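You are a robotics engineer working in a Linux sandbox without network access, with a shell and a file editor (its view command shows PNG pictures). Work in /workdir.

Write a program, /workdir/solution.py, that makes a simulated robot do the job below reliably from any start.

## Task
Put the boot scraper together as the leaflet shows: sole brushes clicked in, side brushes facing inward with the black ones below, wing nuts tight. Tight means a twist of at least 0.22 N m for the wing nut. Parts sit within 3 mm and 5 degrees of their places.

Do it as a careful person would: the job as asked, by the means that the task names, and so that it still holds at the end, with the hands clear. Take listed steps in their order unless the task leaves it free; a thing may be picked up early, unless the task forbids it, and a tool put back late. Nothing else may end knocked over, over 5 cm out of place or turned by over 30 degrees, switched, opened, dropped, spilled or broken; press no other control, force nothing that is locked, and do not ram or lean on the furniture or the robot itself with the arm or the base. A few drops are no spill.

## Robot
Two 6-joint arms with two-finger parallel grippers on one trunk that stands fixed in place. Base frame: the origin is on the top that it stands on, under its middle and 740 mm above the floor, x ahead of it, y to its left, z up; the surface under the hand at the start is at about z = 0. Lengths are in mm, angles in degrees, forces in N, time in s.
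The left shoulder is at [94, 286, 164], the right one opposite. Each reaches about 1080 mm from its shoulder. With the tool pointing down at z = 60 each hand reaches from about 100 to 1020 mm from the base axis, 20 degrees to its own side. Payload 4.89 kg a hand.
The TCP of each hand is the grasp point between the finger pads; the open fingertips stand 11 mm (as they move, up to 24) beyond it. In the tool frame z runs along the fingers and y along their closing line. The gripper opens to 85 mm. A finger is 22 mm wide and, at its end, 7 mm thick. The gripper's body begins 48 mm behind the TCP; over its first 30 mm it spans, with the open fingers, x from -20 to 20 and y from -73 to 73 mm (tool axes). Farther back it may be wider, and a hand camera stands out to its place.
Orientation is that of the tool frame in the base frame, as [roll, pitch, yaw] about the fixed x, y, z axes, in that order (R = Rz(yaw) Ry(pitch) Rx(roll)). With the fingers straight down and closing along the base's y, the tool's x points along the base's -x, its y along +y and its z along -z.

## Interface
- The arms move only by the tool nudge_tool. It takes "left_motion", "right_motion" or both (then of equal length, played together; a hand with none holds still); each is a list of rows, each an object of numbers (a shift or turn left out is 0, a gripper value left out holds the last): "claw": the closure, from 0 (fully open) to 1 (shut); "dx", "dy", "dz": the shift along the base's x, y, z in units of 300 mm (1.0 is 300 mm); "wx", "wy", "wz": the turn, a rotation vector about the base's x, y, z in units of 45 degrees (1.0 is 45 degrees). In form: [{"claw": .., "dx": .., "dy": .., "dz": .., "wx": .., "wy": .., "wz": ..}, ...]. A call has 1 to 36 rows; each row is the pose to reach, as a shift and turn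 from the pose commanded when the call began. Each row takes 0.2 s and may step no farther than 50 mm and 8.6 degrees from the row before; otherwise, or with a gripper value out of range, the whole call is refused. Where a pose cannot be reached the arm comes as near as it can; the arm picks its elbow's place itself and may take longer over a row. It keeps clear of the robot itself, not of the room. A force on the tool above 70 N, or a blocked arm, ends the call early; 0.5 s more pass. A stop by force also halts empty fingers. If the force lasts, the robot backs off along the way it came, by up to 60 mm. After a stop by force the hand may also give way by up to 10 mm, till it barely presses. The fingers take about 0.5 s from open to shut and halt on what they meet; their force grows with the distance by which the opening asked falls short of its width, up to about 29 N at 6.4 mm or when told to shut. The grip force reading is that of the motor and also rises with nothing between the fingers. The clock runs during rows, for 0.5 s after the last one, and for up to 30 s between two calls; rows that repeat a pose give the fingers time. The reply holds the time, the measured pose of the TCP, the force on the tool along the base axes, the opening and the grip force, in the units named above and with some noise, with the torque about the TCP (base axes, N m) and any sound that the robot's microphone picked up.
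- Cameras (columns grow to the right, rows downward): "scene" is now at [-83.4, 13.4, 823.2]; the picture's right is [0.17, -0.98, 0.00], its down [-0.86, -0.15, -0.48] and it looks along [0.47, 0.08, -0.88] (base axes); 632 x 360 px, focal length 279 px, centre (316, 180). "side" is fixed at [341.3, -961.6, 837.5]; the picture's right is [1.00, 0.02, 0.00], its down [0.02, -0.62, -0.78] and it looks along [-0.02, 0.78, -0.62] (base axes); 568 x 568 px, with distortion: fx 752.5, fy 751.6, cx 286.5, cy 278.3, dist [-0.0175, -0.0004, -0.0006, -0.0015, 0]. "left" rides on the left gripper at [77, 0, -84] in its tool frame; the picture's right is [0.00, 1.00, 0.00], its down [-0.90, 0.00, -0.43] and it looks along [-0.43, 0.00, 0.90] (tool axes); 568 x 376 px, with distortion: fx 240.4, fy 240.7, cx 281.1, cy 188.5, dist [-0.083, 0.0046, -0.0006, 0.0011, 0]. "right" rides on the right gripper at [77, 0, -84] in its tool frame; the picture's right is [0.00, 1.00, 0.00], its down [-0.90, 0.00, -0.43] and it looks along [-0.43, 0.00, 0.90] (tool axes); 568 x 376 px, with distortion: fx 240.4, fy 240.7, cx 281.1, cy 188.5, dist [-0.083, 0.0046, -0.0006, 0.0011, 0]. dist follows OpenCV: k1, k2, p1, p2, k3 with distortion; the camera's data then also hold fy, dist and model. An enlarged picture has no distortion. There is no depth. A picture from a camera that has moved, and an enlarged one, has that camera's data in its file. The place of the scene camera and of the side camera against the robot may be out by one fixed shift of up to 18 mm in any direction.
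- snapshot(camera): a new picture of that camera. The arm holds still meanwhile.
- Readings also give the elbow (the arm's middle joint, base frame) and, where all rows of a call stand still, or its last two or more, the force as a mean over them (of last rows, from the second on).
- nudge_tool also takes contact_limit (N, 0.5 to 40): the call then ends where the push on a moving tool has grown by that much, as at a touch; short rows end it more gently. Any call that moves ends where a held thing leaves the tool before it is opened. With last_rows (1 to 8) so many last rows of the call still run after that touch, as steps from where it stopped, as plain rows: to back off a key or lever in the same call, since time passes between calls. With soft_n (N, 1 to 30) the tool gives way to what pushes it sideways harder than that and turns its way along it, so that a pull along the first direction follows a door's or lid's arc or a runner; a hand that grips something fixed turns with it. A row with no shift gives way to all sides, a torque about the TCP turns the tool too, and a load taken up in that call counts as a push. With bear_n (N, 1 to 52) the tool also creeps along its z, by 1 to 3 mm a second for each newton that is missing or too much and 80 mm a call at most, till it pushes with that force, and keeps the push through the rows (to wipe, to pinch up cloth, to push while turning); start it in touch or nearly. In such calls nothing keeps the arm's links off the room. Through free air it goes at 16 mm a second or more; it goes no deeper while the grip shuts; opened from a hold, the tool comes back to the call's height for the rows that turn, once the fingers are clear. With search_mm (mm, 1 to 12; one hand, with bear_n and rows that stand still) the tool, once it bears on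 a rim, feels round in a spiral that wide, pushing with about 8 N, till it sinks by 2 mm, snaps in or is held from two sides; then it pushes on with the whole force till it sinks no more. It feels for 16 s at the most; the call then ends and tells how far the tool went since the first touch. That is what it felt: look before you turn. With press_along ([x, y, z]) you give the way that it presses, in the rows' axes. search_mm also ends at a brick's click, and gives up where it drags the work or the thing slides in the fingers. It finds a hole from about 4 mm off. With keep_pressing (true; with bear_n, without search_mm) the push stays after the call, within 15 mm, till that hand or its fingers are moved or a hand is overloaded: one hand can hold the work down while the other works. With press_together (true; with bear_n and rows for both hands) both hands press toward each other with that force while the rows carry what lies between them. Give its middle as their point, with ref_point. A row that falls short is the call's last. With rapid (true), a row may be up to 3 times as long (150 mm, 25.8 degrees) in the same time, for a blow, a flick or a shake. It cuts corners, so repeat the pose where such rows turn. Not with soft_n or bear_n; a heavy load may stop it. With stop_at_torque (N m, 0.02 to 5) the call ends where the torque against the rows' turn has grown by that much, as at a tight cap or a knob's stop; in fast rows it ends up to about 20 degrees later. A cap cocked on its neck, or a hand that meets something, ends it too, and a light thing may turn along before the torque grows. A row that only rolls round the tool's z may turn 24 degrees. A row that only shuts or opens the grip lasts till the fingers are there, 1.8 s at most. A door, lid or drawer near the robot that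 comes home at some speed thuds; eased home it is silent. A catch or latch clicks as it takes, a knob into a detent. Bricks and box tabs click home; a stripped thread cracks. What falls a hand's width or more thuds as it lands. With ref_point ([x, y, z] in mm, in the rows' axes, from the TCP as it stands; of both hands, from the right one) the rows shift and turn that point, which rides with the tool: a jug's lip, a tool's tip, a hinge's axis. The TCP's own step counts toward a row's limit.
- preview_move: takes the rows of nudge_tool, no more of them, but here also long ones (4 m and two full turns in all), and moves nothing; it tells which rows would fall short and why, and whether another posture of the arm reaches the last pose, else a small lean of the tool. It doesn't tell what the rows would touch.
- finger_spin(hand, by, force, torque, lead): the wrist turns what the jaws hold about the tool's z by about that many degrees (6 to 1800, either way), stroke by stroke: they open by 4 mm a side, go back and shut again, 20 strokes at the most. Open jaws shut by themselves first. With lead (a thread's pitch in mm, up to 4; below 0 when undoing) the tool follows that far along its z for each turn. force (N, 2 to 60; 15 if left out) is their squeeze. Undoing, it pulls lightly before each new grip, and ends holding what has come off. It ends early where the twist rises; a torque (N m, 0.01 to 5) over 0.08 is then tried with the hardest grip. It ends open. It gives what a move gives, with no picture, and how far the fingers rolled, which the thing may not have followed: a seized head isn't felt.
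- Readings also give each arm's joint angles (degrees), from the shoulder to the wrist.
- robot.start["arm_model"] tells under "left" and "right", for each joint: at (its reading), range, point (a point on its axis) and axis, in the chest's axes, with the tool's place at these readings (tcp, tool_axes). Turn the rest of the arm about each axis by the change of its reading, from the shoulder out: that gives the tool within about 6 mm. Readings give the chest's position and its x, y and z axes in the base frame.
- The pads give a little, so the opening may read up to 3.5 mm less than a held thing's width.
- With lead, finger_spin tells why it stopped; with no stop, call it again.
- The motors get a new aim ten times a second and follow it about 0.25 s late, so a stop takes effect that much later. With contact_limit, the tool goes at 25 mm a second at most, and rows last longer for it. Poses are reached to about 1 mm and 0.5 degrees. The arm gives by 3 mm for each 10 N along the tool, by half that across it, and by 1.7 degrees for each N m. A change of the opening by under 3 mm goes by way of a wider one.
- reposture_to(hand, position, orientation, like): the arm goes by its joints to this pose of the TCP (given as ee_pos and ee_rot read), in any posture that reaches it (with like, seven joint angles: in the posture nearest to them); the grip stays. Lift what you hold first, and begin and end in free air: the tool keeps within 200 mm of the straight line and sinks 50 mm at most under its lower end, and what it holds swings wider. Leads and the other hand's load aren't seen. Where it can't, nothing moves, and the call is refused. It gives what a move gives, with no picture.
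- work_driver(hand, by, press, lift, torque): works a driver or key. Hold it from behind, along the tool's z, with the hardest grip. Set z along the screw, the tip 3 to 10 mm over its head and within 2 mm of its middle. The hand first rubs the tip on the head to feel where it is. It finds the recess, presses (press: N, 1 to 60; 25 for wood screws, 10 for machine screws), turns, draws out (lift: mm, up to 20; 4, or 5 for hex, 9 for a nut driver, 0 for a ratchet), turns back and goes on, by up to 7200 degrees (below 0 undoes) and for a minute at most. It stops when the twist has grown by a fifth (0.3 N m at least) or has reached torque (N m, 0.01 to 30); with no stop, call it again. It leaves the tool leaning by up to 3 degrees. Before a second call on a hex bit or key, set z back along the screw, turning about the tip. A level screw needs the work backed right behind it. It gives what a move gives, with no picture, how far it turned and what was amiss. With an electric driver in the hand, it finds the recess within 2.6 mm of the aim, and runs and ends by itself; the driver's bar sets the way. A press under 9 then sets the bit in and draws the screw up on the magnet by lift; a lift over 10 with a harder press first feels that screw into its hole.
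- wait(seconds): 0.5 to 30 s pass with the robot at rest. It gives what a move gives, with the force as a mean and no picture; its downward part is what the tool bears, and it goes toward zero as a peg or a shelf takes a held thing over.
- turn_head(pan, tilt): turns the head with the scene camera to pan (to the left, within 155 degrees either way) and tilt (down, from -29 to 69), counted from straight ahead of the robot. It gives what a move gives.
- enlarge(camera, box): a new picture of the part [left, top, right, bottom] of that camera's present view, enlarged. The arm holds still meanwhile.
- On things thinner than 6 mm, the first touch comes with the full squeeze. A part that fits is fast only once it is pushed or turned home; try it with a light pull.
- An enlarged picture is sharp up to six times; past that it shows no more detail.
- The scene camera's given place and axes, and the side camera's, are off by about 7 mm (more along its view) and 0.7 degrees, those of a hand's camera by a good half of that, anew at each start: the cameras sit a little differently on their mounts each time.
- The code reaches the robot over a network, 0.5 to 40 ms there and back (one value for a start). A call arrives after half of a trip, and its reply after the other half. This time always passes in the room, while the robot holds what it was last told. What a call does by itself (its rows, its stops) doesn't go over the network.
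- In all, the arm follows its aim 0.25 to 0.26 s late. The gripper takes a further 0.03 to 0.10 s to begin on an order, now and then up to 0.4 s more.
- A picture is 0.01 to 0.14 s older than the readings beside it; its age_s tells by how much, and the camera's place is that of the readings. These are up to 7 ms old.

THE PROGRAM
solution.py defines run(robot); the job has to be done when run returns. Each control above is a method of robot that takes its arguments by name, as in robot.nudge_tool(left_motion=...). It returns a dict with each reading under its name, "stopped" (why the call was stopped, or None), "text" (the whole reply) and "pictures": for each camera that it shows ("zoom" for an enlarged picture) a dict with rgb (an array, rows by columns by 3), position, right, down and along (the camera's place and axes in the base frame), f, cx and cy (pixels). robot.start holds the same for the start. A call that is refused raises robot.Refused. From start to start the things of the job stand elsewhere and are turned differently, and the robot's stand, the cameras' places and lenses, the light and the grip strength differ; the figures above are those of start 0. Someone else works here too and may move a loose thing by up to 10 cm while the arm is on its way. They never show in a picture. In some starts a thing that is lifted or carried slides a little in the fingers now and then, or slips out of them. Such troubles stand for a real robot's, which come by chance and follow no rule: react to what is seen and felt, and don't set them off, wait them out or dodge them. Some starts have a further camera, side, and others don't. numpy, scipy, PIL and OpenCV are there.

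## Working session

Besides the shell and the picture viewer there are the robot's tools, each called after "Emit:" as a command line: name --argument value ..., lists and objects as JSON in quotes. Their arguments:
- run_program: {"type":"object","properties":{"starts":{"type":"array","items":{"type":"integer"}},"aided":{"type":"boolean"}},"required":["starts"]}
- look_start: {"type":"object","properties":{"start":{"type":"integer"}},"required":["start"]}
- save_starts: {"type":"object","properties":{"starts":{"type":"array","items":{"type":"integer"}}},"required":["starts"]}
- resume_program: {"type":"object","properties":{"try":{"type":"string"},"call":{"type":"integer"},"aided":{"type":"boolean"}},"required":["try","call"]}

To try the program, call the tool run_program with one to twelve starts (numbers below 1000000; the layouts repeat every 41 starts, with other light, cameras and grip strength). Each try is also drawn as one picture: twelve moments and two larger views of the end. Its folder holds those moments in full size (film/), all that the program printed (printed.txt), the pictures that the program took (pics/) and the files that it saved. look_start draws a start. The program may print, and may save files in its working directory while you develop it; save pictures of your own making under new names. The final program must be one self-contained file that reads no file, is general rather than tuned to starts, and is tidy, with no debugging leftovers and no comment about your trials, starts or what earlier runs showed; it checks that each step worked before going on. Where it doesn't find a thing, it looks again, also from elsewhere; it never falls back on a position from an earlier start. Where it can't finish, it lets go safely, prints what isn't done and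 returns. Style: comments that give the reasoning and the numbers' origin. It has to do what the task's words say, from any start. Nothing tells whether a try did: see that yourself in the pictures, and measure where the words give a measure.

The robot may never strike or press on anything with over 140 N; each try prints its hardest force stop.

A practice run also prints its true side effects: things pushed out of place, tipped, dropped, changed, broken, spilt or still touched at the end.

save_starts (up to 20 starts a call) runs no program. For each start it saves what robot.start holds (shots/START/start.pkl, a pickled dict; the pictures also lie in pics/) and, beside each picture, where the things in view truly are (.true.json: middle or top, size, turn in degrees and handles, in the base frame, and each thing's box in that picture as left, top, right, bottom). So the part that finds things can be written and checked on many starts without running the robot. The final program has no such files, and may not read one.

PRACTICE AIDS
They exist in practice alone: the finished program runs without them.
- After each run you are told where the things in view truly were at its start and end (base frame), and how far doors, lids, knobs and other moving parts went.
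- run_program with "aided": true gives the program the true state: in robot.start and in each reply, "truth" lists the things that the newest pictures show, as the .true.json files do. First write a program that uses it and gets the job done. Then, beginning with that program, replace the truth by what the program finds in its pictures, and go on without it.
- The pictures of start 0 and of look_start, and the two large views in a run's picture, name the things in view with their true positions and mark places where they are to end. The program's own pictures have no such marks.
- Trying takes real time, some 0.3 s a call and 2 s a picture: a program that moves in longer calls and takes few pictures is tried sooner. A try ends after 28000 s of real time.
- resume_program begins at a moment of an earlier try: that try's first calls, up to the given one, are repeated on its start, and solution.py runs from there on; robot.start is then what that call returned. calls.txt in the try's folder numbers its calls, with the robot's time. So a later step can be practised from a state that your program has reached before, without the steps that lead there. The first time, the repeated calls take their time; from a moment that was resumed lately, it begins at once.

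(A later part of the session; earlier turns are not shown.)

```bash
cd /workdir; cat src/p7_fit.py src/p8_grip.py
```

```text
# ---------------------------------------------------------------- measuring things by their edges

def line_edge(start, end, z, count, weight=1.0, foot=None):
    """Rows of x, y, z, z of the foot, outward normal and weight; the outside is on the right.

    An edge with a foot is an outline: seen from its outside, it lies at the foot of the upright face.
    """
    along = np.subtract(end, start)
    normal = np.array([along[1], -along[0]]) / norm(along)
    rest = [z, z if foot is None else foot, *normal, weight / count]
    return np.c_[np.linspace(start, end, count), np.tile(rest, (count, 1))]


def round_edge(centre, radius, z, weight=1.0, foot=None, angles=np.arange(0, 360, 10)):
    rest = np.ones((len(angles), 1))
    return np.c_[centre + radius * heading(angles), z * rest, (z if foot is None else foot) * rest,
                 heading(angles), weight / len(angles) * rest]


def both_ends(edges):
    """The edges, and the same turned by half a turn."""
    return np.r_[edges, edges * [-1, -1, 1, 1, -1, -1, 1]]


@dataclass(frozen=True, eq=False)
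class Outline:
    """Edges of a thing. inside tells which way the tints change on entering it, if that is known."""
    edges: np.ndarray
    inside: tuple = None
    blur: float = 0.25


HUB_ANGLES = np.r_[25:156:10]
SIDE_BRUSH_OUTLINE = Outline(np.r_[round_edge((-50, -13.5), 5, 26), round_edge((50, -13.5), 5, 26),
                                   line_edge((-70, -0.5), (70, -0.5), 26, 30, 0.5)], blur=0.5)
OUTLINES = {
    BLACK: SIDE_BRUSH_OUTLINE,
    YELLOW: SIDE_BRUSH_OUTLINE,
    SOLE: Outline(both_ends(np.r_[line_edge((65, -15), (65, 15), 16, 25, foot=0),
                                  line_edge((-55, -18), (62, -18), 16, 40, foot=0)]), (1, -0.7, 0), 0.5),
    BAR: Outline(both_ends(np.r_[line_edge((65, -2), (65, 2), 42, 9, 0.5),
                                 line_edge((-60, -2.8), (60, -2.8), 42, 40)]), (-1, 1, 0), 0.4),
    SLEEVE: Outline(np.r_[round_edge((0, 0), 8.9, 28), round_edge((0, 0), 4.6, 28, 0.6)]),
    NUT: Outline(both_ends(np.r_[round_edge((0, 0), 8.4, 10.5, foot=0, angles=HUB_ANGLES),
                                 line_edge((11, -2), (17, -2), 17, 6, 0.15, foot=10),
                                 line_edge((17, 2), (11, 2), 17, 6, 0.15, foot=10)]), (0.1, -0.35, 0)),
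}
TURN_REACH = {BLACK: 3, YELLOW: 3, SOLE: 3, BAR: 3, SLEEVE: 0, NUT: 8}  # by how much find can be out
LEAST_FIT = {BLACK: 0.5, YELLOW: 0.5, SOLE: 0.25, BAR: 0.3, SLEEVE: 0.45, NUT: 0.3}  # 60 % of a usual fit
# The bar's end face, which narrows toward its top edge.
END_CORNERS = [(-21, 6), (-21, -6), (11, -6), (21, -2.8), (21, 2.8), (11, 6), (-21, 6)]
END_OUTLINE = Outline(np.concatenate([line_edge(start, end, BAR.length, 12)
                                      for start, end in zip(END_CORNERS, END_CORNERS[1:])]), blur=0.3)
# A stud's top is a plain disc: an edge round it, and none inside.
STUD_OUTLINE = Outline(np.r_[round_edge((0, 0), 3, 0), round_edge((0, 0), 1.9, 0, -0.5),
                             round_edge((0, 0), 0.9, 0, -0.3)], blur=0.15)


def measure(picture, thing, outline, reach, turn=0.0):
    """The thing moved to where its edges fit the picture best, with the fit as its score (0 to 1).

    reach is how far to search, along and across the thing, and turn by how many degrees.
    """
    pixel = picture.pixel_size(thing.points(outline.edges[:, :3]).mean(0))
    reach = np.broadcast_to(np.asarray(reach, float), 2)
    radius = norm(outline.edges[:, :2]).max()
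    step = max(1.5 * outline.blur, pixel, reach.max() / 20)
    spans, score = np.r_[reach, np.radians(turn) * radius], 0.0
    while step > 0.015:
        if step >= outline.blur / 3 or not score:
            blur = max(max(outline.blur, 0.7 * step) / pixel, 0.9)
            tint = tints(cv2.GaussianBlur(picture.rgb.astype(np.float32), (0, 0), blur) + 8)
            tint = tint * [2, 2, 1] if outline.inside is None else tint @ np.array(outline.inside)[:, None]
            # Scaled so that a clean step of the tints by 1 gives 1, whatever the blur.
            slopes = [2.5 * blur * slope.astype(np.float32) for slope in np.gradient(tint, axis=(1, 0))]
        local, foot = outline.edges[:, :3].copy(), outline.edges[:, 3]
        normals, weights = on_table(outline.edges[:, 4:6]) @ about_z(thing.yaw).T, outline.edges[:, 6]
        facing = ((picture.place - thing.points(local)) * normals).sum(1) > 0
        local[facing, 2] = foot[facing]
        points = thing.points(local)
        pixels = picture.project(points)
        across = (picture.project(points + np.cross(UP, normals)) - pixels) @ [[0, -1], [1, 0]]
        outward = picture.project(points + normals) - pixels
        across *= (np.sign((across * outward).sum(1)) / norm(across))[:, None]
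        # How the pixels move for a mm along, a mm across, and a turn by a mm at the radius.
        motions = [on_table(heading(thing.yaw)), on_table(heading(thing.yaw + 90)),
                   np.cross(UP, points - on_table(thing.xy)) / radius]
        moves = np.stack([(picture.project(points + m) - picture.project(points - m)) / 2 for m in motions])
        trials = np.array(list(itertools.product(*[step * np.arange(-n, n + 1) for n in np.ceil(spans / step)])))
        scores = []
        for chunk in np.array_split(trials, len(trials) // 4000 + 1):
            at = (pixels + np.tensordot(chunk, moves, 1)).astype(np.float32)
            change = sum(cv2.remap(slope, at, None, cv2.INTER_LINEAR).reshape(*at.shape[:2], -1)
                         * across[:, axis, None].astype(np.float32) for axis, slope in enumerate(slopes))
            change = norm(change) if outline.inside is None else np.maximum(-change[..., 0], 0)
            scores.append(change / (change + 0.1) @ (weights * picture.shows(points)))
        scores = np.concatenate(scores)
        best, score = trials[scores.argmax()], scores.max() / max(weights[weights > 0].sum(), 1e-9) + 1e-9
        thing = replace(thing, xy=thing.points([*best[:2], 0])[:2], yaw=thing.yaw + np.degrees(best[2] / radius))
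        spans, step = np.minimum(spans, step), step / 3
    return replace(thing, score=float(score))


@dataclass
class Sighting:
    """Where the top of a stud shows in a picture."""
    picture: Picture
    index: int
    pixel: np.ndarray
    weight: float = 1.0

    def miss(self, base):
        top = stud_tops(base)[self.index]
        return (self.picture.project(top) - self.pixel) * self.picture.pixel_size(top) * self.weight


def sight_stud(picture, base, index, reach):
    top = stud_tops(base)[index]
    stud = measure(picture, Thing(BASE, top[:2], 0, top[2]), STUD_OUTLINE, reach)
    whole = picture.shows(stud.points(on_table(ring(4.5)))).all()
    # Tops fit with 0.4 and more, other things with 0.32 at most.
    return [Sighting(picture, index, picture.project(stud.points([0, 0, 0])))] if whole and stud.score > 0.35 else []


def fit_base(base, sightings, cameras=()):
    """The base where the sightings put it. Cameras that are named have their mounts fitted too."""
    def moved(change):
        for i, camera in enumerate(cameras):
            camera.mount = change[4 + 6 * i:10 + 6 * i]
        return replace(base, xy=base.xy + change[:2], yaw=base.yaw + change[2], z=base.z + change[3])

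    # What to expect: a mount is out by 4 mm and half a degree, a sighting by 0.15 mm.
    leeway = np.r_[50, 50, 10, 1 if cameras else 0.01, np.tile([4, 4, 4, 0.5, 0.5, 0.5], len(cameras))]

    def misses(change):
        trial = moved(change)
        return np.concatenate([sighting.miss(trial) for sighting in sightings] + [0.15 * change / leeway])

    change = np.zeros(len(leeway))
    for loss, scale in (("soft_l1", 1.0), ("cauchy", 0.3)):
        change = least_squares(misses, change, loss=loss, f_scale=scale, x_scale=leeway).x
    return moved(change)


# ---------------------------------------------------------------- choosing grips

GRIP_GAP = 2.0  # least gap beside the fingers and the arm on the slow way down
LOOK_RISE = 70.0  # over its grip, where the fingers clear the highest part, the hand looks at a part


@dataclass
class Grip:
    hand: Hand
    kind: Kind
    local: np.ndarray  # the hand's pose in the part's own frame
    opening: float
    width: float  # of the part between the pads
    level: np.ndarray  # local once the part has lined up with the pads
    cost: float = 0.0
    askew: bool = False  # the part may not be the way up that it is taken to be
    righted: "Grip" = None  # the same grip once the hand has turned a lying part up

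    def pose(self, thing):
        """The hand's pose when the part is where the thing is."""
        tilt = about_z(thing.yaw)[:2, :2] @ self.local[3:5]
        return self.hand.arm.unwound(np.r_[thing.points(self.local[:3]), tilt, self.local[5] + thing.yaw])

    def part(self, pose):
        """Where the part is when the hand has that pose."""
        yaw = pose[5] - self.local[5]
        foot = pose[:3] - about_z(yaw) @ self.local[:3]
        return Thing(self.kind, foot[:2], yaw, foot[2])

    def shift(self, along):
        """Takes note that the part sits so much farther along the pads."""
        self.local = self.local - np.r_[along * heading(self.local[5]), 0, 0, 0, 0]

    def load(self):
        """The part as a row of spheres in the tool frame."""
        sizes = np.array([self.kind.length, self.kind.width, self.kind.height])
        _, thick, long = np.sort(sizes)
        row = np.outer(spread((long - thick) / 2, int(np.ceil(long / thick))), np.eye(3)[sizes.argmax()])
        return np.c_[(row + sizes[2] / 2 * UP - self.local[:3]) @ tool_axes(self.local), np.full(len(row), thick / 2)]


# How a tipped part is turned one step back. For each: how it lies afterwards; a point of the pads
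# (toward their lower corner, back from their tips); the point of the part that this holds, before
# and after; and ways for the hand's yaw, lean and roll, before and after, that keep its camera and
# its fingers' corners just clear of the table.
# Brushes fall the rest of the way; a sole brush can come to rest on its ramp at 45 degrees. A lying
# nut is 90 to 122 degrees from upright, is taken by the tips of its wings, and comes to stand from 24.
# The bar would need a finger under it to be rolled up, so it goes by way of standing on end.
ROLL_OVER = [((0, 0, 0), (0, 0, 57)), ((180, 0, 0), (180, 0, -57))]
ROLL_EITHER_WAY = list(itertools.product([(0, 0, 0), (180, 0, 0)], [(0, 0, -55), (180, 0, 55)]))
RIGHTING = {
    LYING[SOLE]: (SOLE, (0, 0), (0, 0, 24), (0, 8, 28), ROLL_OVER),
    UPSIDE_DOWN[SOLE]: (LYING[SOLE], (0, 0), (0, 0, 24), (0, 8, 28), ROLL_OVER),
    **{ways[kind]: (kind, (0, 0), (0, 0, 38), (0, -3, 32), ROLL_EITHER_WAY)
       for ways in (LYING, UPSIDE_DOWN) for kind in (BLACK, YELLOW)},
    LYING[SLEEVE]: (SLEEVE, (6.5, 6), (0, 5, 9), (0, 0, 19), [((270, -40), (270, 50)), ((90, 50), (90, -40))]),
    LYING[NUT]: (NUT, (9, 3), (0, 5, 4), (0, 4, 18.5), [((270, -43), (270, 55)), ((90, 55), (90, -43))]),
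    UPSIDE_DOWN[NUT]: (LYING[NUT], (0, 0), (0, 0, 12), (0, 4, 12),
                       [((0, 0, 0), (0, 0, 30)), ((180, 0, 0), (180, 0, -30))]),
    LYING[BAR]: (BAR_ON_END, (8, 3), (0, 0, 5.7), (0, -0.3, 65),
                 [((yaw, lean), (90, lean + 90)) for yaw in (0, 180) for lean in (-30, -20)]),
    BAR_ON_END: (BAR, (0, 8), (4.5, 0, 75), (-10, 0, 25.5), [((0, lean), (0, lean - 90)) for lean in (60, 70)]),
}


def righting_grips(hand, kind):
    result, (low, back), before, after, ways = RIGHTING[kind]
    for way in ways:
        yaw, lean = way[0][:2]
        width = kind.length if yaw % 180 else kind.width
        pad = [-np.sign(lean) * low, 0, fingertip(width) - back]
        first, last = (make_pose((0, 0), 0, *turn) for turn in way)
        first[:3], last[:3] = before - tool_axes(first) @ pad, after - tool_axes(last) @ pad
        righted = Grip(hand, result, last, width + 8, width, last, askew=True)
        yield Grip(hand, kind, first, width + 16, width, first, -100, righted=righted)


def grips(hand, kind, upright):
    """Ways to hold a part. To be fitted it is held upright at its middle, else any way will do.

    For a tipped part, the ways that turn it back count as upright.
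    """
    if kind.tipped_from:
        yield from righting_grips(hand, kind)
    leans, heights = (0, -12, 12, -24, 24, -36, 36, 48), (kind.tips, kind.height - 9)
    # Each way is a yaw, a shift along the pads and across them, a lean, a roll and a height of the tips.
    if upright:
        yaws = () if kind.tipped_from else ANY_YAW if kind is SLEEVE else (0, 180)
        ways = [(yaw, 0, 0, 0, 0, kind.tips) for yaw in yaws]
    elif kind.length > 100:
        shifts = (0, -15, 15, -30, 30, 10 - kind.length / 2, kind.length / 2 - 10)
        ways = itertools.product((0, 180), shifts, (0,), leans, (0, -8, 8, -15, 15, -23, 23, -30, 30), heights)
    else:
        ways = [*itertools.product(ANY_YAW, (0, -7, 7), (0,), leans, (0,), heights),
                *itertools.product(ANY_YAW, (0, -7, 7), (-3, 3), (0,), (0,), heights)]
    for yaw, shift, aside, lean, roll, height in ways:
        # Unless it is round, the part turns till two of its sides lie against the pads.
        squared = yaw if kind is SLEEVE else 90 * round(yaw / 90)
        width = kind.length if squared % 180 == 90 else kind.width
        # The fingers' lowest corner stays clear of the table, and the higher finger must get a hold.
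        leaning, rolling, turning = np.abs(np.sin(np.radians([lean, roll, yaw - squared])))
        span = width * np.sqrt(1 - rolling ** 2) + kind.height * rolling + kind.length * turning / 2
        tips = max(height, 2.5 + 11 * leaning + (span / 2 + 4) * rolling)
        if tips - 8 * leaning + width / 2 * rolling > kind.height - 6 or (roll and abs(lean) > 12):
            continue
        local, level = make_pose((0, 0), 0, yaw, lean, roll), make_pose((0, 0), 0, squared, lean)
        for pose in local, level:
            pose[:3] = np.r_[shift * heading(pose[5]), tips + 8] - (fingertip(width) - 8) * tool_axes(pose)[:, 2]
        local[:2] += aside * heading(yaw + 90)
        cost = abs(lean) + abs(shift) + 10 * abs(aside) + 2 * abs(roll) + abs(yaw - squared)
        cost += 45 * (kind is NUT and width > kind.width)
        askew = bool(roll or aside or abs(yaw - squared) > 15 or abs(shift) > kind.length / 4 or height > kind.tips)
        for spare in (kind.opening - kind.width, 7):
            yield Grip(hand, kind, local, min(round(span) + spare, 85), width, level,
                       cost + 60 * (height > kind.tips) + kind.opening - kind.width - spare, askew)


def way_down_gap(hand, poses, opening, boxes, load=NOTHING):
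    """Least gap round the arm and round the fingers on the way straight down to each pose."""
    poses = np.atleast_2d(poses)
    gaps = box_distance(from_tool(poses, finger_points(opening).reshape(-1, 3)), boxes).min(1)
    for share in (0, 0.25, 0.5, 1):
        left = gaps > 0
        if left.any():
            on_the_way = poses[left] + np.outer(TRAVEL_Z - poses[left, 2], lift(share))
            gaps[left] = np.minimum(gaps[left], hand.room_left(on_the_way, load, boxes, fingers=False))
    return gaps


def tightness(gap):
    return 5 * max(12 - gap, 0)


def clear_grips(hand, part, upright):
    """The grips with which the hand gets at a part where it lies and sees it, the best first."""
    boxes, clear = hand.room.boxes(without=part), []
    least = GRIP_GAP / 4 if part.astray else GRIP_GAP  # one that has fallen into a gap is felt for
    options = list(grips(hand, part.kind, upright))
    for opening in {grip.opening for grip in options}:
        group = [grip for grip in options if grip.opening == opening]
        poses = np.array([grip.pose(part) for grip in group])
        sights = np.linspace(from_tool(poses, CAMERA_AT[None])[:, 0] + LOOK_RISE * UP, part.points(UP), 12)
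        in_view = part.astray | (box_distance(sights, hand.room.furniture()).min(0) > 5)
        clear += [replace(grip, cost=grip.cost + tightness(gap))
                  for grip, gap in zip(group, way_down_gap(hand, poses, opening, boxes) * in_view) if gap >= least]
    return sorted(clear, key=lambda grip: grip.cost)


def easiest_grip(hands, part):
    """The best of all grips that get at a part, or None."""
    best = [grip for hand in hands for grip in clear_grips(hand, part, upright=False)[:1]]
    return min(best, key=lambda grip: grip.cost, default=None)


def shoves(hands, part):
    """Ways to push a part to where it is easier to grip: hand, first and last pose, and the part there."""
    kind, boxes, here = part.kind, hands[0].room.boxes(without=part), easiest_grip(hands, part)
    walls = [shape for shape in boxes if shape[6] > part.z + 8]
    shapes = np.array([make_pose((0, 0), 0, yaw, lean, roll) for yaw, lean, roll in
                       itertools.product(range(0, 360, 30), (0, -20, 20, 40), (0, -20, 20))])
    fingers = from_tool(shapes, finger_points(0).reshape(-1, 3))
    shapes[:, 2] = part.z + min(kind.height / 3, 5) - fingers[..., 2].min(1)
    low = fingers[..., 2] < fingers[..., 2].min(1, keepdims=True) + kind.height  # where they can meet the part
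    for distance, angle in itertools.product((30, 60, 100), range(0, 360, 90 if kind.length > 100 else 45)):
        way = heading(part.yaw + angle)
        track = [replace(part, xy=part.xy + share * distance * way) for share in np.linspace(0, 1, 6)]
        gaps = box_distance([on_table(there.spine()[:, :2]) for there in track], walls).min(1)
        if gaps.min() < min(gaps[0], kind.width / 2) - 2:
            continue
        ahead = (fingers[..., :2] @ way).max(1, where=low, initial=-99)
        behind = ((part.corners()[:, :2] - part.xy) @ way).min() - ahead
        touching = shapes + np.pad(part.xy + np.outer(behind, way), ((0, 0), (0, 4)))
        options = []
        for hand in hands:
            poses = [hand.arm.unwound(touching + np.r_[length * way, 0, 0, 0, 0])
                     for length in (-6, distance / 2, distance)]
            gaps = np.min([way_down_gap(hand, some, 0, boxes) for some in poses], 0)
            options += [(tightness(gap) + norm(start[3:5]), hand, start, end)
                        for gap, start, end in zip(gaps, poses[0], poses[-1]) if gap >= GRIP_GAP]
        there = options and easiest_grip(hands, track[-1])
        if there and (here is None or there.cost < here.cost - 10):
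            yield *min(options, key=lambda option: option[0])[1:], track[-1]


def fitting_gaps(hand, place, base):
    """For each yaw of the hand over the base, the gap that the arm keeps as it fits a part."""
    upright = next(grips(hand, place.kind, upright=True))
    poses = [upright.pose(place.on(base, yaw)) for yaw in ANY_YAW]
    gaps = way_down_gap(hand, poses, place.kind.opening, hand.room.furniture())
    if place.kind is NUT:  # from there, each stroke goes half a turn clockwise
        gaps = np.min([np.roll(gaps, shift) for shift in range(len(ANY_YAW) // 2 + 1)], 0)
    return dict(zip(ANY_YAW, gaps))


def out_of_reach(hands, base, gap):
    """Whether the base has an empty place at which neither hand can work with that gap."""
    for place in hands[0].room.empty_places():
        yaws = [(yaw + flip) % 360 for yaw in place.yaws for flip in (0, 180)]
        if not any(max(map(fitting_gaps(hand, place, base).get, yaws)) >= gap for hand in hands):
            return True
    return False


def best_fitting(hands, parts, places):
    """The grip, part, place and yaw with which a part is best taken straight to a place, or None."""
    base, ways = hands[0].room.base, []
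    for hand in hands:
        picks = [(grip, part) for part in parts for grip in clear_grips(hand, part, upright=True)]
        for place in places if picks else ():
            gaps = fitting_gaps(hand, place, base)
            for (grip, part), yaw in itertools.product(picks, place.yaws):
                gap = gaps[(yaw + grip.local[5]) % 360]
                if gap >= GRIP_GAP:
                    turn = abs(wrap(base.yaw + yaw - part.yaw))
                    cost = grip.cost + tightness(gap) - min(gap, 60) / 6 + 6 * hand.parked + turn / 60
                    ways.append((cost, grip, part, place, yaw))
    return min(ways, key=lambda way: way[0])[1:] if ways else None


def free_spots(room, kind):
    """Where a part could be put down in the kit's half of the table.

    First come roomy spots near the base, but not so near the robot that the part might roll under it.
    """
    far, left = room.corner
    spots = [Thing(kind, xy, yaw) for xy in grid(np.arange(120, far - 90, 25), np.arange(left - 880, left - 90, 25))
             for yaw in ((0, 45, 90, 135) if kind.length > 100 else (0,))]
    gaps = box_distance([spot.spine() for spot in spots], room.boxes()).min(1) - kind.width / 2
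    costs = [norm(spot.xy - room.base.xy) + 3 * max(190 - spot.xy[0], 0) for spot in spots] - 6 * np.minimum(gaps, 45)
    return [spots[i] for i in np.argsort(costs) if gaps[i] > 22]


def clear_spots(grip, least_gap):
    """A choice of the free spots at which the grip can put its part down, the best first."""
    hand, room = grip.hand, grip.hand.room
    turns = (0, 180) if grip.kind.length > 100 else range(0, 360, 45)
    spots = [replace(spot, yaw=spot.yaw + turn) for spot in free_spots(room, grip.kind) for turn in turns]
    for first in range(0, len(spots), 200):
        some = spots[first:first + 200]
        gaps = way_down_gap(hand, [grip.pose(spot) for spot in some], grip.opening, room.boxes(), grip.load())
        clear = [spot for spot, gap in zip(some, gaps) if gap > least_gap]
        yield from clear[::1 + len(clear) // 15]


def best_spot(held, places):
    """The grip with which a carried part is put down, turned up if it is made for that, and the spot; or None."""
    hands = hand, _ = held.hand, held.hand.other
    turned = replace(held.righted or held, width=held.width)

    def leads_on(spot):
        """Whether the part is well taken up from there for one of the places, or to be turned further."""
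        if spot.kind.tipped_from:
            return any(clear_grips(either, spot, upright=True) for either in hands)
        way = best_fitting(hands, [spot], places)
        return way and way[0].cost < 15

    def at_hand(spot):
        grip = easiest_grip(hands, spot)
        return grip and grip.cost < 40

    for grip, gap, suits in ((turned, 12, leads_on), (turned, 4, leads_on), (turned, 4, at_hand),
                             (held, 4, at_hand), (held, GRIP_GAP, bool)):
        for spot in clear_spots(grip, gap):
            if suits(spot) and hand.route(hand.aim, at_height(grip.pose(spot), TRAVEL_Z)):
                return grip, spot
    return None
```

```bash
cd /workdir; cat src/p90_look.py src/p92_job.py
```

```text
# ---------------------------------------------------------------- looking round

# Points to look down at, as x and the distance from the table's left edge; together they cover
# all of the table that the arms sweep over. Each look takes in a circle of this radius.
STATIONS = [(520, 170), (520, 430), (225, 430), (225, 170), (225, 690), (520, 690), (520, 950), (225, 950)]
LOOK_RADIUS = 235.0


def look_down(hands, xy):
    """A wide and an enlarged picture of the table round a point, or none if no hand gets there."""
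    target = np.r_[xy, 20.0]
    left_first = xy[1] > hands[0].room.corner[1] - 560
    for hand in hands if left_first else hands[::-1]:
        found = hand.viewpoint(target, 400, 300)
        if found is not None and hand.route(hand.aim, found[0]):
            hand.travel(found[0])
            return [hand.snapshot(), hand.zoom(target + on_table(ring(190, 18)))]
    return []


def looks(hands, points):
    """Looks down at one point after the other, and yields each point with its pictures."""
    for xy in points:
        pictures = look_down(hands, xy)
        if pictures:
            yield xy, pictures


def stations(room, shift=(0, 0)):
    return [np.add((x, room.corner[1] - beside), shift) for x, beside in STATIONS]


def map_table(room, views):
    """Takes the table's corner and the easels from the views, and returns the table's plan."""
    pictures = [picture for _, pair in views for picture in pair]
    room.corner = table_corner(pictures)
    plan = Plan(pictures, (90, room.corner[1] - 1400), room.corner - 8, 0, 3.0)
    room.fixtures = easels(plan)
    return plan


def find_base(room, views, reach=LOOK_RADIUS):
    """The base as the first view shows it that surely does, else as the best one does, or None."""
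    found = []
    for xy, pictures in views:
        found += find(BASE, pictures, xy, reach, room.furniture())
        if any(base.score > SURE_MATCH[BASE] for base in found):
            break
    if not found:
        return None
    base = max(found, key=lambda base: base.score)
    before = room.base or base
    return replace(base, yaw=before.yaw + wrap(base.yaw - before.yaw, 180))


def glance_at_base(hand):
    base = hand.room.base
    return find_base(hand.room, [(base.xy, [hand.snapshot()])], 130) or base


def note_parts(room, xy, pictures, lost=None):
    """Brings the list of loose parts up to date with a view. One of the kind lost may lie anyhow."""
    seen = [trust(room, part) for kind in KIT
            for part in find(kind, pictures, xy, LOOK_RADIUS, room.furniture() + room.scraper())]
    if lost is not None:
        known = [part.xy for part in sure_parts(room)]
        seen = [replace(part, astray=part.kind is lost and not near(part.xy, known, 14)) for part in seen]
        strays = find_astray(room, lost, pictures[:1], xy, LOOK_RADIUS)
        seen += [replace(part, score=0.9 * part.score) for part in strays]  # one view tells less than several
    for part in room.loose:  # one that ought to show and does not gives way to the next that is found
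        if norm(part.xy - xy) < 150 and pictures[0].shows(part.corners()).all():
            part.score *= 1 if near(part.xy, [other.xy for other in seen], 12) else 0.6
    room.loose = sort_out(seen + room.loose, room.missing)
    for part in sure_parts(room):  # it may have been taken for clutter before
        room.clutter = [shape for shape in room.clutter if box_distance(on_table(part.xy), [shape]) > 0]


def stud_views(hand):
    """Takes the hand to four poses of unlike yaw, lean and height over the base."""
    base = hand.room.base
    for yaw, lean, z in ((-100, 0, 200), (-30, 25, 200), (30, -10, 260), (100, 13, 190)):
        # So far from the base's middle the hand has the studs' tops in the middle of its view.
        aside = CAMERA_AT[0] - (z - CAMERA_AT[2] - STUD_TOP) * np.tan(np.radians(SIGHT - lean))
        changes = np.array(list(itertools.product((0, -20, 20), (0, 50, 100), (0, 60), range(0, 360, 60))))
        poses = hand.arm.unwound([make_pose(base.xy + aside * heading(yaw + turn) + shift * heading(way),
                                            z + higher, yaw + turn, lean) for turn, shift, higher, way in changes])
        best = hand.first_clear(poses, np.abs(changes[:, :3]).sum(1))
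        if best is not None and hand.route(hand.aim, poses[best]):
            hand.travel(poses[best])
            yield


def studs_in_view(hand, pose, base):
    """The indices of the studs whose tops are bare and show from a pose."""
    view = hand.view(pose)
    if hand.grip is not None:
        view.hide(hand.grip.part(pose).corners(3))
    for part in hand.room.loose:
        if part.z + part.kind.height > STUD_TOP - 10:
            view.hide(part.corners(3))
    capped = [place.xy for place in hand.room.filled if place.kind is NUT]
    return [index for index, top in enumerate(stud_tops(base))
            if tuple(STUDS[index]) not in capped and view.shows(top + on_table(ring(6))).all()]


def sight_studs(hand, base, reach):
    return [sighting for index in studs_in_view(hand, hand.pose, base)
            for sighting in sight_stud(hand.zoom([stud_tops(base)[index]]), base, index, reach)]


def calibrate(hands):
    """Finds from the studs how the cameras sit and which way round the base lies. Tells if all fits."""
    room, ways = hands[0].room, {0: [], 180: []}
    for hand in hands[::-1]:
        hand.camera.mount = np.zeros(6)
        for _ in stud_views(hand):
            # The base as this very view shows it tells best where the studs are in the pictures.
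            room.base = glance_at_base(hand)
            # The studs stand 15 mm off the plate's middle, so they show only for the right way round.
            for turn in ways:
                if len(ways[turn]) + 3 > len(ways[180 - turn]):
                    ways[turn] += sight_studs(hand, replace(room.base, yaw=room.base.yaw + turn), 12)
    turn, sightings = max(ways.items(), key=lambda way: len(way[1]))
    if len(sightings) < 12:
        return False
    room.base = fit_base(replace(room.base, yaw=room.base.yaw + turn), sightings, [hand.camera for hand in hands])
    fitting = [sighting.picture.camera for sighting in sightings if norm(sighting.miss(room.base)) < 0.6]
    return len(fitting) > 0.8 * len(sightings) and all(fitting.count(hand.camera) >= 7 for hand in hands)


def survey(hands):
    room = hands[0].room
    first = [hand.picture_from(hand.robot.start["pictures"][hand.side]) for hand in hands]
    for picture in first:
        learn_table_tint(picture)
    room.corner = table_corner(first)
    for shift in ((0, 0), (40, -50), (-40, 50)):
        views = list(looks(hands, stations(room, shift)))
        map_table(room, views)
        room.base = find_base(room, views)
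        if room.base and (calibrate(hands) or calibrate(hands)):
            break
    else:
        raise Trouble("the base and its studs were not found")
    plan = map_table(room, views)  # once more, now that the cameras are known
    for view in views:
        note_parts(room, *view)
    elsewhere = plan.seen & (box_distance(on_table(plan.xy), room.boxes()) > 25)
    room.foreign = {material: plan.xy[elsewhere & (share > 0.7)] for material, share in surfaces(plan).items()}
    room.clutter = clutter(plan, room.boxes())


def go_to_view(hands, target, distance, slant=(0, 0)):
    """Takes a hand to where its camera has that view of a point. Returns the hand, or None."""
    views = [(*view, hand) for hand in hands if (view := hand.viewpoint(target, distance, slant=slant))]
    for pose, _, hand in sorted(views, key=lambda view: view[1] + 8 * view[2].parked):
        if hand.route(hand.aim, pose):
            hand.travel(pose)
            return hand
    return None


def look_round(hands, kind, xy, reach):
    """Parts of a kind near a point, however they lie, as they show from above and from three sides."""
    room, pictures = hands[0].room, []
    on_scraper = box_distance(on_table(xy), room.scraper()) < reach
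    target = np.r_[xy, 40.0 if on_scraper else 15.0]
    for slant in [(0, 0), *ring(24, 3)]:
        if hand := go_to_view(hands, target, 210 + reach, slant):
            pictures.append(hand.zoom(target + on_table(ring(reach + kind.length / 2 + 25))))
    found = find_astray(room, kind, pictures, xy, reach, range(0, 103 if on_scraper else 43, 6)) if pictures else []
    return [part for part in found if part.score > 0.55 * SURE_MATCH[part.kind]]


def search(hands, kind, around=None):
    """Looks until all loose parts of a kind are known: round a point, on the scraper, and then everywhere."""
    room = hands[0].room

    def all_known():
        parts = [part for part in room.loose if part.kind.standing is kind]
        return sum(part.score > 0.7 * SURE_MATCH[part.kind] for part in parts) >= room.missing(kind)

    for xy, reach in ((around, 120), (room.base.xy, 170)):
        if xy is not None:
            room.loose = sort_out(look_round(hands, kind, xy, reach) + room.loose, room.missing)
            if all_known():
                return
    room.searches += 1
    for view in looks(hands, stations(room, 50 * heading(110 * room.searches))):
        note_parts(room, *view, kind)
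        if all_known():
            return


def look_closely(hands, part):
    """How a part that has gone astray lies. It is astray no more if it stands on the table."""
    room, seen = hands[0].room, part
    for _ in range(3):
        before, found = seen, look_round(hands, part.kind.standing, seen.xy, 45)
        if not found:
            break
        seen = found[0]
        if norm(seen.xy - before.xy) < 30:
            # A nut on its wing tips looks upright, except in the look from close by that it has failed.
            if seen.kind is NUT and not seen.z and near(seen.xy, [other.xy for other in room.let_downs], 6):
                seen = replace(seen, kind=UPSIDE_DOWN[NUT])
            stands = not seen.z and not seen.kind.tipped_from and seen.score >= 0.9 * SURE_MATCH[seen.kind]
            return replace(seen, astray=not stands)
    raise PartMissing(f"the {part.kind.name} is not where it seemed to be", part)


def look_at_end(hands, bar):
    """The bar as it stands on end. Only from here does it show which of its edges is the top one."""
    top = bar.points(bar.kind.height * UP)
    if hand := go_to_view(hands, top, 170):
        picture = hand.zoom(top + on_table(ring(40)))
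        fits = [measure(picture, replace(bar, yaw=bar.yaw + turn), END_OUTLINE, 8, 8) for turn in (0, 180)]
        seen = max(fits, key=lambda fit: fit.score)
        if seen.score > 0.4:
            return replace(seen, score=1.0)
    raise PartLost("the scraper bar has not stayed standing on end", bar)


def stud_lookout(hand, over, tried):
    """A pose near the one over the base from which the studs show, above all those under that one."""
    base = hand.room.base
    poses = over + np.pad(grid(spread(75, 7), spread(75, 7)), ((0, 0), (0, 4)))
    poses = [pose for pose in poses[hand.room_left(poses) >= min(MARGIN, hand.room_left(over)[0])]
             if all(stride(pose - other) > 30 for other in tried)]
    worth = np.where(norm(stud_tops(base)[:, :2] - over[:2]) < 60, 150, 30)
    return min(poses, key=lambda pose: stride(pose - over) - worth[studs_in_view(hand, pose, base)].sum(), default=over)


def base_by_studs(hand, guess, reach, point):
    """The base as its studs show it, within reach of a guess, or None. Studs near a point count most."""
    sightings = [replace(sighting, weight=100 / (60 + norm(stud_tops(guess)[sighting.index, :2] - point)))
                 for sighting in sight_studs(hand, guess, reach)]
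    least = np.clip(len(studs_in_view(hand, hand.pose, guess)), 1, 2)  # two check each other
    for count in range(len(sightings), least - 1, -1):
        for some in itertools.combinations(sightings, count):
            base = fit_base(guess, some)
            if max(norm(sighting.miss(base)) for sighting in some) < 0.8:
                return base
    return None


def locate_base(hand, over):
    """Measures the base anew from about a pose over it; it is loose, and pressing on it can shift it."""
    room, tried = hand.room, []
    for reach in (4, 8, 12):
        tried.append(stud_lookout(hand, over, tried))
        hand.travel(tried[-1])
        base = (base_by_studs(hand, room.base, reach, over[:2])
                or base_by_studs(hand, glance_at_base(hand), 12, over[:2]))
        if base:
            room.base = base
            return
    raise BaseLost("the studs are not where they were")


def inspect(hand, part):
    """A part measured from close by. Its yaw stays near the old one if it looks the same both ways."""
    kind, room = part.kind, hand.room
    period, seen = PATTERNS[kind][1], part
    for _ in range(3):  # a part far off the picture's middle may reach beyond its border
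        before, picture = seen, hand.zoom(seen.corners(24))
        found = find(kind, [picture], seen.xy, 14, room.furniture())
        if not found:
            break
        seen = replace(found[0], yaw=part.yaw + (wrap(found[0].yaw - part.yaw, period) if period else 0))
        if norm(seen.xy - before.xy) < 12:
            fitted = measure(picture, seen, OUTLINES[kind], (12, 4) if kind in (BLACK, YELLOW) else 4, TURN_REACH[kind])
            if fitted.score < LEAST_FIT[kind]:
                break
            aslant = abs(hand.pose[3:5] @ heading(part.yaw)) > 4  # then a sole's bristles hide one of its edges
            return replace(seen if kind is SOLE and aslant else fitted, score=1.0)
    raise PartMissing(f"the {kind.name} is not where it was", part)


# ---------------------------------------------------------------- the job

MOST_TRIES = 25  # steps in a row that fit no part


def make_way(hands, parts, places=None):
    """Moves one of the parts to a better spot, or else something that lies in the way of that."""
    room, shapes = hands[0].room, [part.box() for part in parts]
    neighbours = [other for other in room.loose if all(other is not part for part in parts)
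                  and box_distance(other.spine(), shapes).min() < 70]
    if room.fumbles >= 2 and any(shove(hands, part) for part in parts):
        return
    if set_aside(hands, parts, places) or any(shove(hands, part) for part in parts) or set_aside(hands, neighbours):
        return
    # What is only guessed to be in the way is left to the sense of touch next time.
    middles = [part.points(UP) for part in parts]
    room.clutter = [shape for shape in room.clutter if box_distance(middles, [shape]).min() > 30]
    for hand in hands:
        hand.shunned = []
    raise PartLost(f"no {parts[0].kind.name} can be got at", parts[0])


def rescue(hands, part):
    """Takes a part that has gone astray one step nearer to standing on the table, or to its place."""
    seen = look_at_end(hands, part) if part.kind is BAR_ON_END else look_closely(hands, part)
    hands[0].room.exchange(part, seen)
    if seen.astray and not press_home(hands, seen):
        make_way(hands, [seen])


def advance(hands, places):
    """Fits a part at one of the places, or does what has to be done before that."""
    room, kind = hands[0].room, places[0].kind
    parts = [part for part in room.loose if part.kind is kind]
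    strays = [part for part in room.loose if part.astray]
    if strays:
        rescue(hands, max(strays, key=lambda part: part.score))
    elif "pop" in room.heard:
        reseat_soles(hands)
    elif out_of_reach(hands, room.base, GRIP_GAP if room.filled else 5):
        pull_base(hands)
    elif not parts:
        search(hands, kind)
    elif way := best_fitting(hands, parts, places):
        grip, part, place, yaw = way
        pick_up(grip, part)
        fit(grip.hand, place, yaw)
    else:
        make_way(hands, parts, places)


def free_hands(hands):
    """Gets both hands empty and into free air."""
    for hand in hands:
        if hand.grip is not None:
            hand.grip = replace(hand.grip, askew=True)
            if hand.aim[2] < TRAVEL_Z - 10:
                hand.lift_out()
            put_down(hand)
        elif hand.aim[2] < TRAVEL_Z - 5:
            hand.let_go()
            hand.rise()


def recover(hands, trouble):
    """Frees the hands and looks for what has gone astray."""
    room = hands[0].room
    free_hands(hands)
    if isinstance(trouble, BaseLost):
        room.base = find_base(room, looks(hands, [room.base.xy] + stations(room))) or room.base
    if isinstance(trouble, PartLost):
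        part = trouble.part
        room.exchange(part)
        if isinstance(trouble, PartMissing) or (room.fumbles >= 2 and part.score < SURE_MATCH[part.kind]):
            room.let_downs.append(part)
        search(hands, part.kind.standing, part.xy)


def assemble(hands):
    """Goes through the leaflet's steps. A sole brush that has been knocked out is put in again first."""
    room, trouble, tries = hands[0].room, None, 0
    while room.empty_places():
        empty = next(empty for step in STEPS if (empty := [place for place in step if place not in room.filled]))
        done, tries = len(room.filled), tries + 1
        if tries > MOST_TRIES:
            raise Trouble(f"too many tries for the {empty[0].kind.name}")
        try:
            if trouble is not None:
                recover(hands, trouble)
            trouble = None
            advance(hands, empty)
        except Trouble as newest:
            print(f"{newest}; trying again")
            trouble = newest
        if len(room.filled) > done:
            tries = 0


def run(robot):
    room = Room()
    hands = left, right = Hand(robot, "left", room), Hand(robot, "right", room)
    left.other, right.other = right, left
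    try:
        survey(hands)
        assemble(hands)
    except Trouble as trouble:
        print(f"Stopped: {trouble}.")
    try:
        free_hands(hands)
        for hand in hands if room.base else ():
            hand.park()
    except Trouble as trouble:
        print(f"The arms stay where they are: {trouble}.")
    undone = [f"a {place.kind.name} is not fitted" for place in room.empty_places()] + room.faults
    print(f"Not done: {'; '.join(undone)}." if undone else "The boot scraper is put together.")
```

```bash
cd /workdir; cat src/p91_handle.py
```

```text
# ---------------------------------------------------------------- handling parts

def pick_up(grip, part):
    hand, room = grip.hand, grip.hand.room
    hand.travel(at_height(grip.pose(part), TRAVEL_Z), grip.opening)
    if not part.astray:  # such a one has just been looked at
        if not hand.creep(grip.pose(part) + lift(LOOK_RISE)):
            hand.shunned.append(hand.pose)
            raise PartLost(f"something is in the way over the {part.kind.name}", part)
        seen = inspect(hand, part)
        room.exchange(part, seen)
        part = seen
    pose = grip.pose(part)
    if way_down_gap(hand, pose, grip.opening, room.boxes(without=part))[0] <= 0:
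        raise Trouble(f"the {part.kind.name} needs another grip")
    askew = grip.askew or part.astray
    try:
        hand.settle(at_height(pose, min(pose[2] + part.kind.height + 4, TRAVEL_Z)), 1.0)
        if not part.astray:
            hand.settle(pose)
        elif not hand.creep(pose, 4):  # what it lies on is in the way; the tips go deeper as they shut
            hand.follow(hand.pose + lift(1 + fingertip(grip.width) - fingertip(grip.opening)))
        hand.hold(1, 0)
        if hand.width < 4 or (abs(hand.width - grip.width) > 4 and not askew):
            raise Trouble(f"the fingers did not close on the {part.kind.name}")
    except Trouble as trouble:
        hand.shunned.append(pose)
        room.fumbles += 1
        raise PartLost(str(trouble), part) from trouble
    room.exchange(part)
    room.fumbles = 0
    # The pads centre the part and line it up; only its place along them is left to chance.
    along = (hand.pose - pose)[:2] @ heading(part.yaw + grip.local[5]) * heading(grip.local[5])
    local = grip.level + np.r_[along, hand.pose[2] - pose[2], 0, 0, 0]
    hand.grip = replace(grip, local=local, width=hand.width, askew=askew)
    if not (grip.local[3:5].any() or askew or part.kind is SOLE):  # a sole's shadow blurs its ends
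        along, across, score = seen_in_hand(hand)
        if score > LEAST_FIT[part.kind]:
            hand.grip.shift(along)
            # What shows beside the middle between the pads is an error of the camera's place.
            hand.camera.mount[0] -= 0.5 * np.clip(across, -1, 1)
    hand.lift_out()


def seen_in_hand(hand):
    """Where the carried part shows, against where it is taken to be: along, across, and the fit."""
    part = hand.grip.part(hand.pose)
    seen = measure(hand.zoom(part.corners(8)), part, OUTLINES[part.kind], (5, 3), TURN_REACH[part.kind])
    return np.r_[(seen.xy - part.xy) @ about_z(hand.pose[5])[:2, :2], seen.score]


def put_down(hand, places=None):
    """Puts the carried part on the table, if it can at a spot from which it gets to one of the places."""
    room, clutter_before = hand.room, list(hand.room.clutter)
    places = places or [place for place in room.empty_places() if place.kind is hand.grip.kind.standing]
    # How early it may touch: one held askew may hang low, and surely does if it touches early at two spots.
    for hang in (45 if hand.grip.askew else 14, 14 + hand.grip.kind.length * 0.6, 14 + hand.grip.kind.length):
        way = best_spot(hand.grip, places)
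        if way is None:
            break
        hand.grip, spot = way
        pose = hand.grip.pose(spot)
        hand.travel(at_height(pose, TRAVEL_Z))
        if hand.creep(pose + lift(15), 4):
            hand.follow([pose + lift(height) for height in np.arange(14, -40, -1.5)], contact_limit=3)
        if hand.pose[2] < pose[2] + hang:
            if hand.pose[2] > pose[2] + 14:
                room.clutter = clutter_before
            hand.sink(pose[2] + 2, 5)
            room.loose.append(replace(spot, score=1.0, astray=hand.grip.askew))
            hand.let_go()
            hand.line(hand.aim - np.r_[20 * tool_axes(hand.aim)[:, 2], 0, 0, 0], step=3)  # a finger may be under it
            hand.rise()
            return
        room.clutter.append(spot.box())
        hand.grip = replace(hand.grip, askew=True)
        hand.rise()
    raise Trouble(f"there is no room to put the {hand.grip.kind.name} down")


def set_aside(hands, parts, places=None):
    """Moves the part that is easiest to get at to a better spot. Tells if any could be got at."""
    picks = [(grip, part) for part in parts if (grip := easiest_grip(hands, part))]
    if picks:
        grip, part = min(picks, key=lambda pick: pick[0].cost)
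        pick_up(grip, part)
        put_down(grip.hand, places)
    return bool(picks)


def shove(hands, part):
    """Pushes a part with shut fingers to where it is easier to grip. Tells if there was such a way."""
    room = hands[0].room
    room.exchange(part)  # once pushed, it is not in the way where it is now
    way = next((way for way in shoves(hands, part) if way[0].route(way[0].aim, at_height(way[1], TRAVEL_Z))), None)
    room.loose.append(part)
    if way is None:
        return False
    hand, start, end, goal = way
    hand.travel(at_height(start, TRAVEL_Z), 0)
    hand.shunned.append(start)
    if not hand.creep(start, 4):
        hand.follow(hand.pose + lift(2))
    hand.creep(at_height(end, hand.aim[2]), 8)
    room.exchange(part, replace(goal, xy=goal.xy + (hand.pose - end)[:2], astray=True))
    room.fumbles = 0
    hand.line(hand.pose + 5 * (start - end) / stride(start - end))
    hand.rise()
    return True


def pull_base(hands):
    """Pulls the base by a stud, as little as will do, if the arms cannot work at all its places."""
    room = hands[0].room
    base = room.base
    for distance, stud in itertools.product((20, 32, 45, 70, 100), STUDS):
        # A pull straight away from the middle does not turn the base.
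        goal = replace(base, xy=base.points([*(distance * stud / norm(stud)), 0])[:2])
        if box_distance(goal.corners(), room.furniture() + room.clutter).min() > 3 and not out_of_reach(hands, goal, 8):
            break
    else:
        raise Trouble("there is no place for the base at which the arms can work")
    swept = [replace(base, xy=xy).box() for xy in np.linspace(base.xy, goal.xy, 4)]
    in_the_way = [part for part in room.loose
                  if box_distance(on_table(part.spine()[:, :2]), swept).min() < part.kind.width / 2 + 5]
    if in_the_way:
        room.clutter += swept
        try:
            if not set_aside(hands, in_the_way):
                raise Trouble("a part that cannot be got at lies in the way of the base")
        finally:
            room.clutter = [shape for shape in room.clutter if shape not in swept]
        return

    # Half way up the stud the fingertips are above the soles, and the palm is above the stud's top.
    stack = [place.z + place.kind.height for place in room.filled if place.kind in (SLEEVE, BLACK, YELLOW)]
    z = max([50] + stack) + 2 + fingertip(8)
    ways = [(min(way_down_gap(hand, hand.arm.unwound([make_pose(at.points([*stud, 0]), z, yaw) for at in (base, goal)]),
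                              30, room.furniture())), hand, yaw) for hand in hands for yaw in ANY_YAW]
    # Best of all, a finger pushes the stud with its face.
    pull = (goal.xy - base.xy) / distance
    gap, hand, yaw = max(ways, key=lambda way: min(way[0], 20) - 8 * abs(pull @ heading(way[2])))
    if gap < GRIP_GAP:
        raise Trouble("the base cannot be got at")
    locate_base(hand, hand.arm.unwound(make_pose(base.points([*stud, 0]), TRAVEL_Z, yaw)))
    if norm(room.base.xy - base.xy) < 5:
        pose = hand.arm.unwound(make_pose(room.base.points([*stud, 0]), z, yaw))
        hand.travel(at_height(pose, TRAVEL_Z), 30)
        hand.settle(at_height(pose, STUD_TOP + 30), 1.0)
        hand.settle(pose)
        hand.hold(1, 0)
        # The base takes 20 N to slide, under which the arm gives by 5 mm and sags. Left to that,
        # it would press the base's feet down till they stick; 7 N upward is far from tipping it.
        hand.hold(4, bear_n=7, press_along=[0, 0, 1])
        start = hand.pose
        hand.line(start + np.r_[goal.xy - base.xy + 5 * pull, 0, 0, 0, 0], step=1.5, bear_n=7, press_along=[0, 0, 1])
        hand.aim = hand.pose
        hand.hold(1, 30)
        room.base = replace(room.base, xy=room.base.xy + (hand.pose - start)[:2])
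        hand.rise()
        locate_base(hand, hand.aim)


# ---------------------------------------------------------------- fitting parts

# Height of a part's underside just before it meets the base: fences 19, slots 33, studs 100.4.
ENTRY = {SOLE: 23.0, BAR: 36.0, **dict.fromkeys((SLEEVE, BLACK, YELLOW, NUT), STUD_TOP + 3)}
# A part that shows farther than this from its place in the fingers is gripped anew. Sleeves find their way anyhow.
MOST_SLIDE = {SOLE: 4.0, BAR: 1.2, SLEEVE: 4.0, BLACK: 1.2, YELLOW: 1.2, NUT: 1.8}
PITCH = 1.25  # of the M8 studs
TIGHT = 0.38  # N m; 0.22 is asked, a reading strays by 0.05, and the thread bears 0.9


def line_up(hand, place, yaw):
    """Takes the carried part to just above its place, and returns the pose at which it is home."""
    room = hand.room
    locate_base(hand, at_height(hand.grip.pose(place.on(room.base, yaw)), TRAVEL_Z))
    home = hand.grip.pose(place.on(room.base, yaw))
    if way_down_gap(hand, home, place.kind.opening, room.furniture())[0] <= 0:
        raise Trouble("the base has moved out of this hand's reach")
    if stride(at_height(home, TRAVEL_Z) - hand.aim) > 10:
        hand.travel(at_height(home, TRAVEL_Z))
    entry = lift(ENTRY[place.kind] - place.z)
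    hand.settle(home + entry + lift(6), 1.0)
    along = seen_in_hand(hand)[0]
    if abs(along) > MOST_SLIDE[place.kind]:
        raise Trouble(f"the {place.kind.name} has slid in the fingers")
    if place.kind is SOLE:  # against the dark plate its end shows well, though by half a mm too short
        hand.grip.shift(along + 0.5)
        home = hand.grip.pose(place.on(room.base, yaw))
    hand.settle(home + entry)
    return home


def click_in(hand):
    """A sole brush snaps in under 8 N, or under 16 N if its ramps have to guide it."""
    room, before = hand.room, hand.room.heard
    for force in (2, 5, 10, 16):
        hand.hold(6, bear_n=force)
        heard = room.heard[len(before):]
        if force >= 10 and heard.rfind("snap") > heard.rfind("pop"):
            room.heard = before
            return True
    return False


def slide_in(hand, home):
    """Lowers a long part into its slots or over its studs. Where it catches, it is tried a little aside."""
    way = 1
    for attempt, shift in enumerate([(0, 0), (1, 0), (-1, 0), (0, 1), (0, -1), (2, 0), (-2, 0)]):
        if attempt:
            aside = about_z(home[5])[:2, :2] @ shift * 0.9 * way
            goal = np.r_[home[:2] + aside, hand.pose[2] + 2.5, home[3:]]
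            hand.follow(goal)
            hand.correct(goal)
        # 3 N on one end would turn it in the fingers; the last edge to catch on lies 20 below the first.
        past = max(home[2], home[2] + ENTRY[hand.grip.kind] - hand.grip.part(home).z - 28)
        if hand.sink(past, 2.2) < 3.5 and hand.sink(home[2], 4) < 3.5:
            return True
        if not attempt:  # away from the end that the moment shows to bear
            way = np.sign(hand.moment[:2] @ heading(home[5] + 90)) or 1
    return False


def thread_on(hand):
    """Lowers a sleeve until the gripper's body, 48 behind the TCP, is just over the stud."""
    end = STUD_TOP - 48 + 3
    for width in (2, 3, 4):
        if hand.sink(end, 5) < 2:
            return True
        hand.hold(2, bear_n=5, search_mm=width)
    return hand.sink(end, 5) < 2


def start_nut(hand):
    """Sets the nut on the stud's tip and gives it half a turn, which takes up the thread."""
    hand.hold(10, bear_n=2.5)
    nut = hand.grip.part(hand.pose)
    hand.follow([hand.grip.pose(replace(nut, yaw=nut.yaw - turn)) for turn in np.linspace(0, 178, 24)],
                bear_n=3, stop_at_torque=0.3)
    return hand.tug()


def tighten(hand, first):
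    """Turns the started nut down in strokes of half a turn, each from the pose first, until it is tight."""
    nut = Thing(NUT, first[:2], 0)
    for stroke in range(1, 19):
        start = first - lift(stroke * PITCH / 2)
        hand.hold(1, 50)  # wider than the wings
        hand.roll(start[5] - hand.aim[5])
        hand.settle(start, 0.8)
        hand.hold(1, 0)
        if hand.width < NUT.width - 5:
            raise PartLost("the wing nut is not between the fingers", nut)
        if hand.roll(-180, PITCH / 2, stop_at_torque=0.2):
            continue
        twists = [0]
        while hand.aim[5] > start[5] - 180:  # at rest the reading is a mean, and a true one
            hand.follow([hand.aim - [0, 0, 0, 0, 0, 5]] * 4)
            twists.append(hand.moment[2])
            if np.mean(twists[-2:]) > TIGHT:
                if stroke < 7:  # it has 6.5 mm to go, which is ten strokes
                    hand.room.faults.append("a wing nut binds before it is down")
                return
    raise PartLost("the wing nut has not taken up the thread", nut)


def fit(hand, place, yaw):
    room, kind = hand.room, place.kind
    home = line_up(hand, place, yaw)
    entry = hand.aim
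    if kind is SOLE:
        done = click_in(hand)
    elif kind is NUT:
        done = start_nut(hand)
    else:
        done = thread_on(hand) if kind is SLEEVE else slide_in(hand, home)
    if not done:
        raise Trouble(f"the {kind.name} did not go home")
    if kind is NUT:
        nut = hand.grip.part(hand.pose)
        first = make_pose(nut.xy, STUD_TOP - 0.9 + hand.grip.local[2], entry[5])
        hand.grip = None
        tighten(hand, first)
        hand.hold(1, 50)
    else:
        hand.let_go()
    room.filled.append(place)
    hand.rise()


def press_on(hands, place):
    """Presses on the part at a place with the fingertips. Tells if it then has its height."""
    room, kind = hands[0].room, place.kind
    ways = [(gap, hand, yaw) for hand in hands for yaw, gap in fitting_gaps(hand, place, room.base).items()
            if (yaw - place.yaws[0]) % 180 == 90 * (kind is SOLE) or kind is SLEEVE]
    _, hand, yaw = max(ways, key=lambda way: way[0])
    width = 11 if kind is SLEEVE else 0  # astride the stud
    middle = [0, -13.5 * (kind in (BLACK, YELLOW)), kind.height + fingertip(width)]  # between a side brush's holes

    def on_top():
        top = place.on(room.base).points(middle)
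        return hand.arm.unwound(make_pose(top, top[2], room.base.yaw + yaw))

    locate_base(hand, at_height(on_top(), TRAVEL_Z))
    hand.travel(at_height(on_top(), TRAVEL_Z), width)
    if hand.creep(at_height(on_top(), STUD_TOP + 55), 3):
        hand.correct(at_height(on_top(), STUD_TOP + 55), 1.0)
        hand.creep(on_top() + lift(8), 3)
    if hand.sink(on_top()[2] - 6, 4) < 12 and kind is SOLE:
        hand.hold(6, bear_n=18)
        hand.hold(3, bear_n=4)
    above = hand.pose[2] - on_top()[2]
    hand.rise()
    return abs(above) < (1.5 if kind is SOLE else 3)


def press_home(hands, part):
    """If a part has fallen onto an empty place of its own, presses it home. Tells if that worked."""
    room = hands[0].room
    for place in room.empty_places():
        if part.kind is not NUT and place.holds(part, room.base) and press_on(hands, place):
            room.exchange(part)
            room.filled.append(place)
            return True
    return False


def reseat_soles(hands):
    """Presses the sole brushes in again after one has been heard to pop out."""
    room = hands[0].room
    for place in [place for place in room.filled if place.kind is SOLE]:
        if not press_on(hands, place):
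            room.filled.remove(place)
            room.loose.append(replace(place.on(room.base), score=1.0, astray=True))
    room.heard = ""
```

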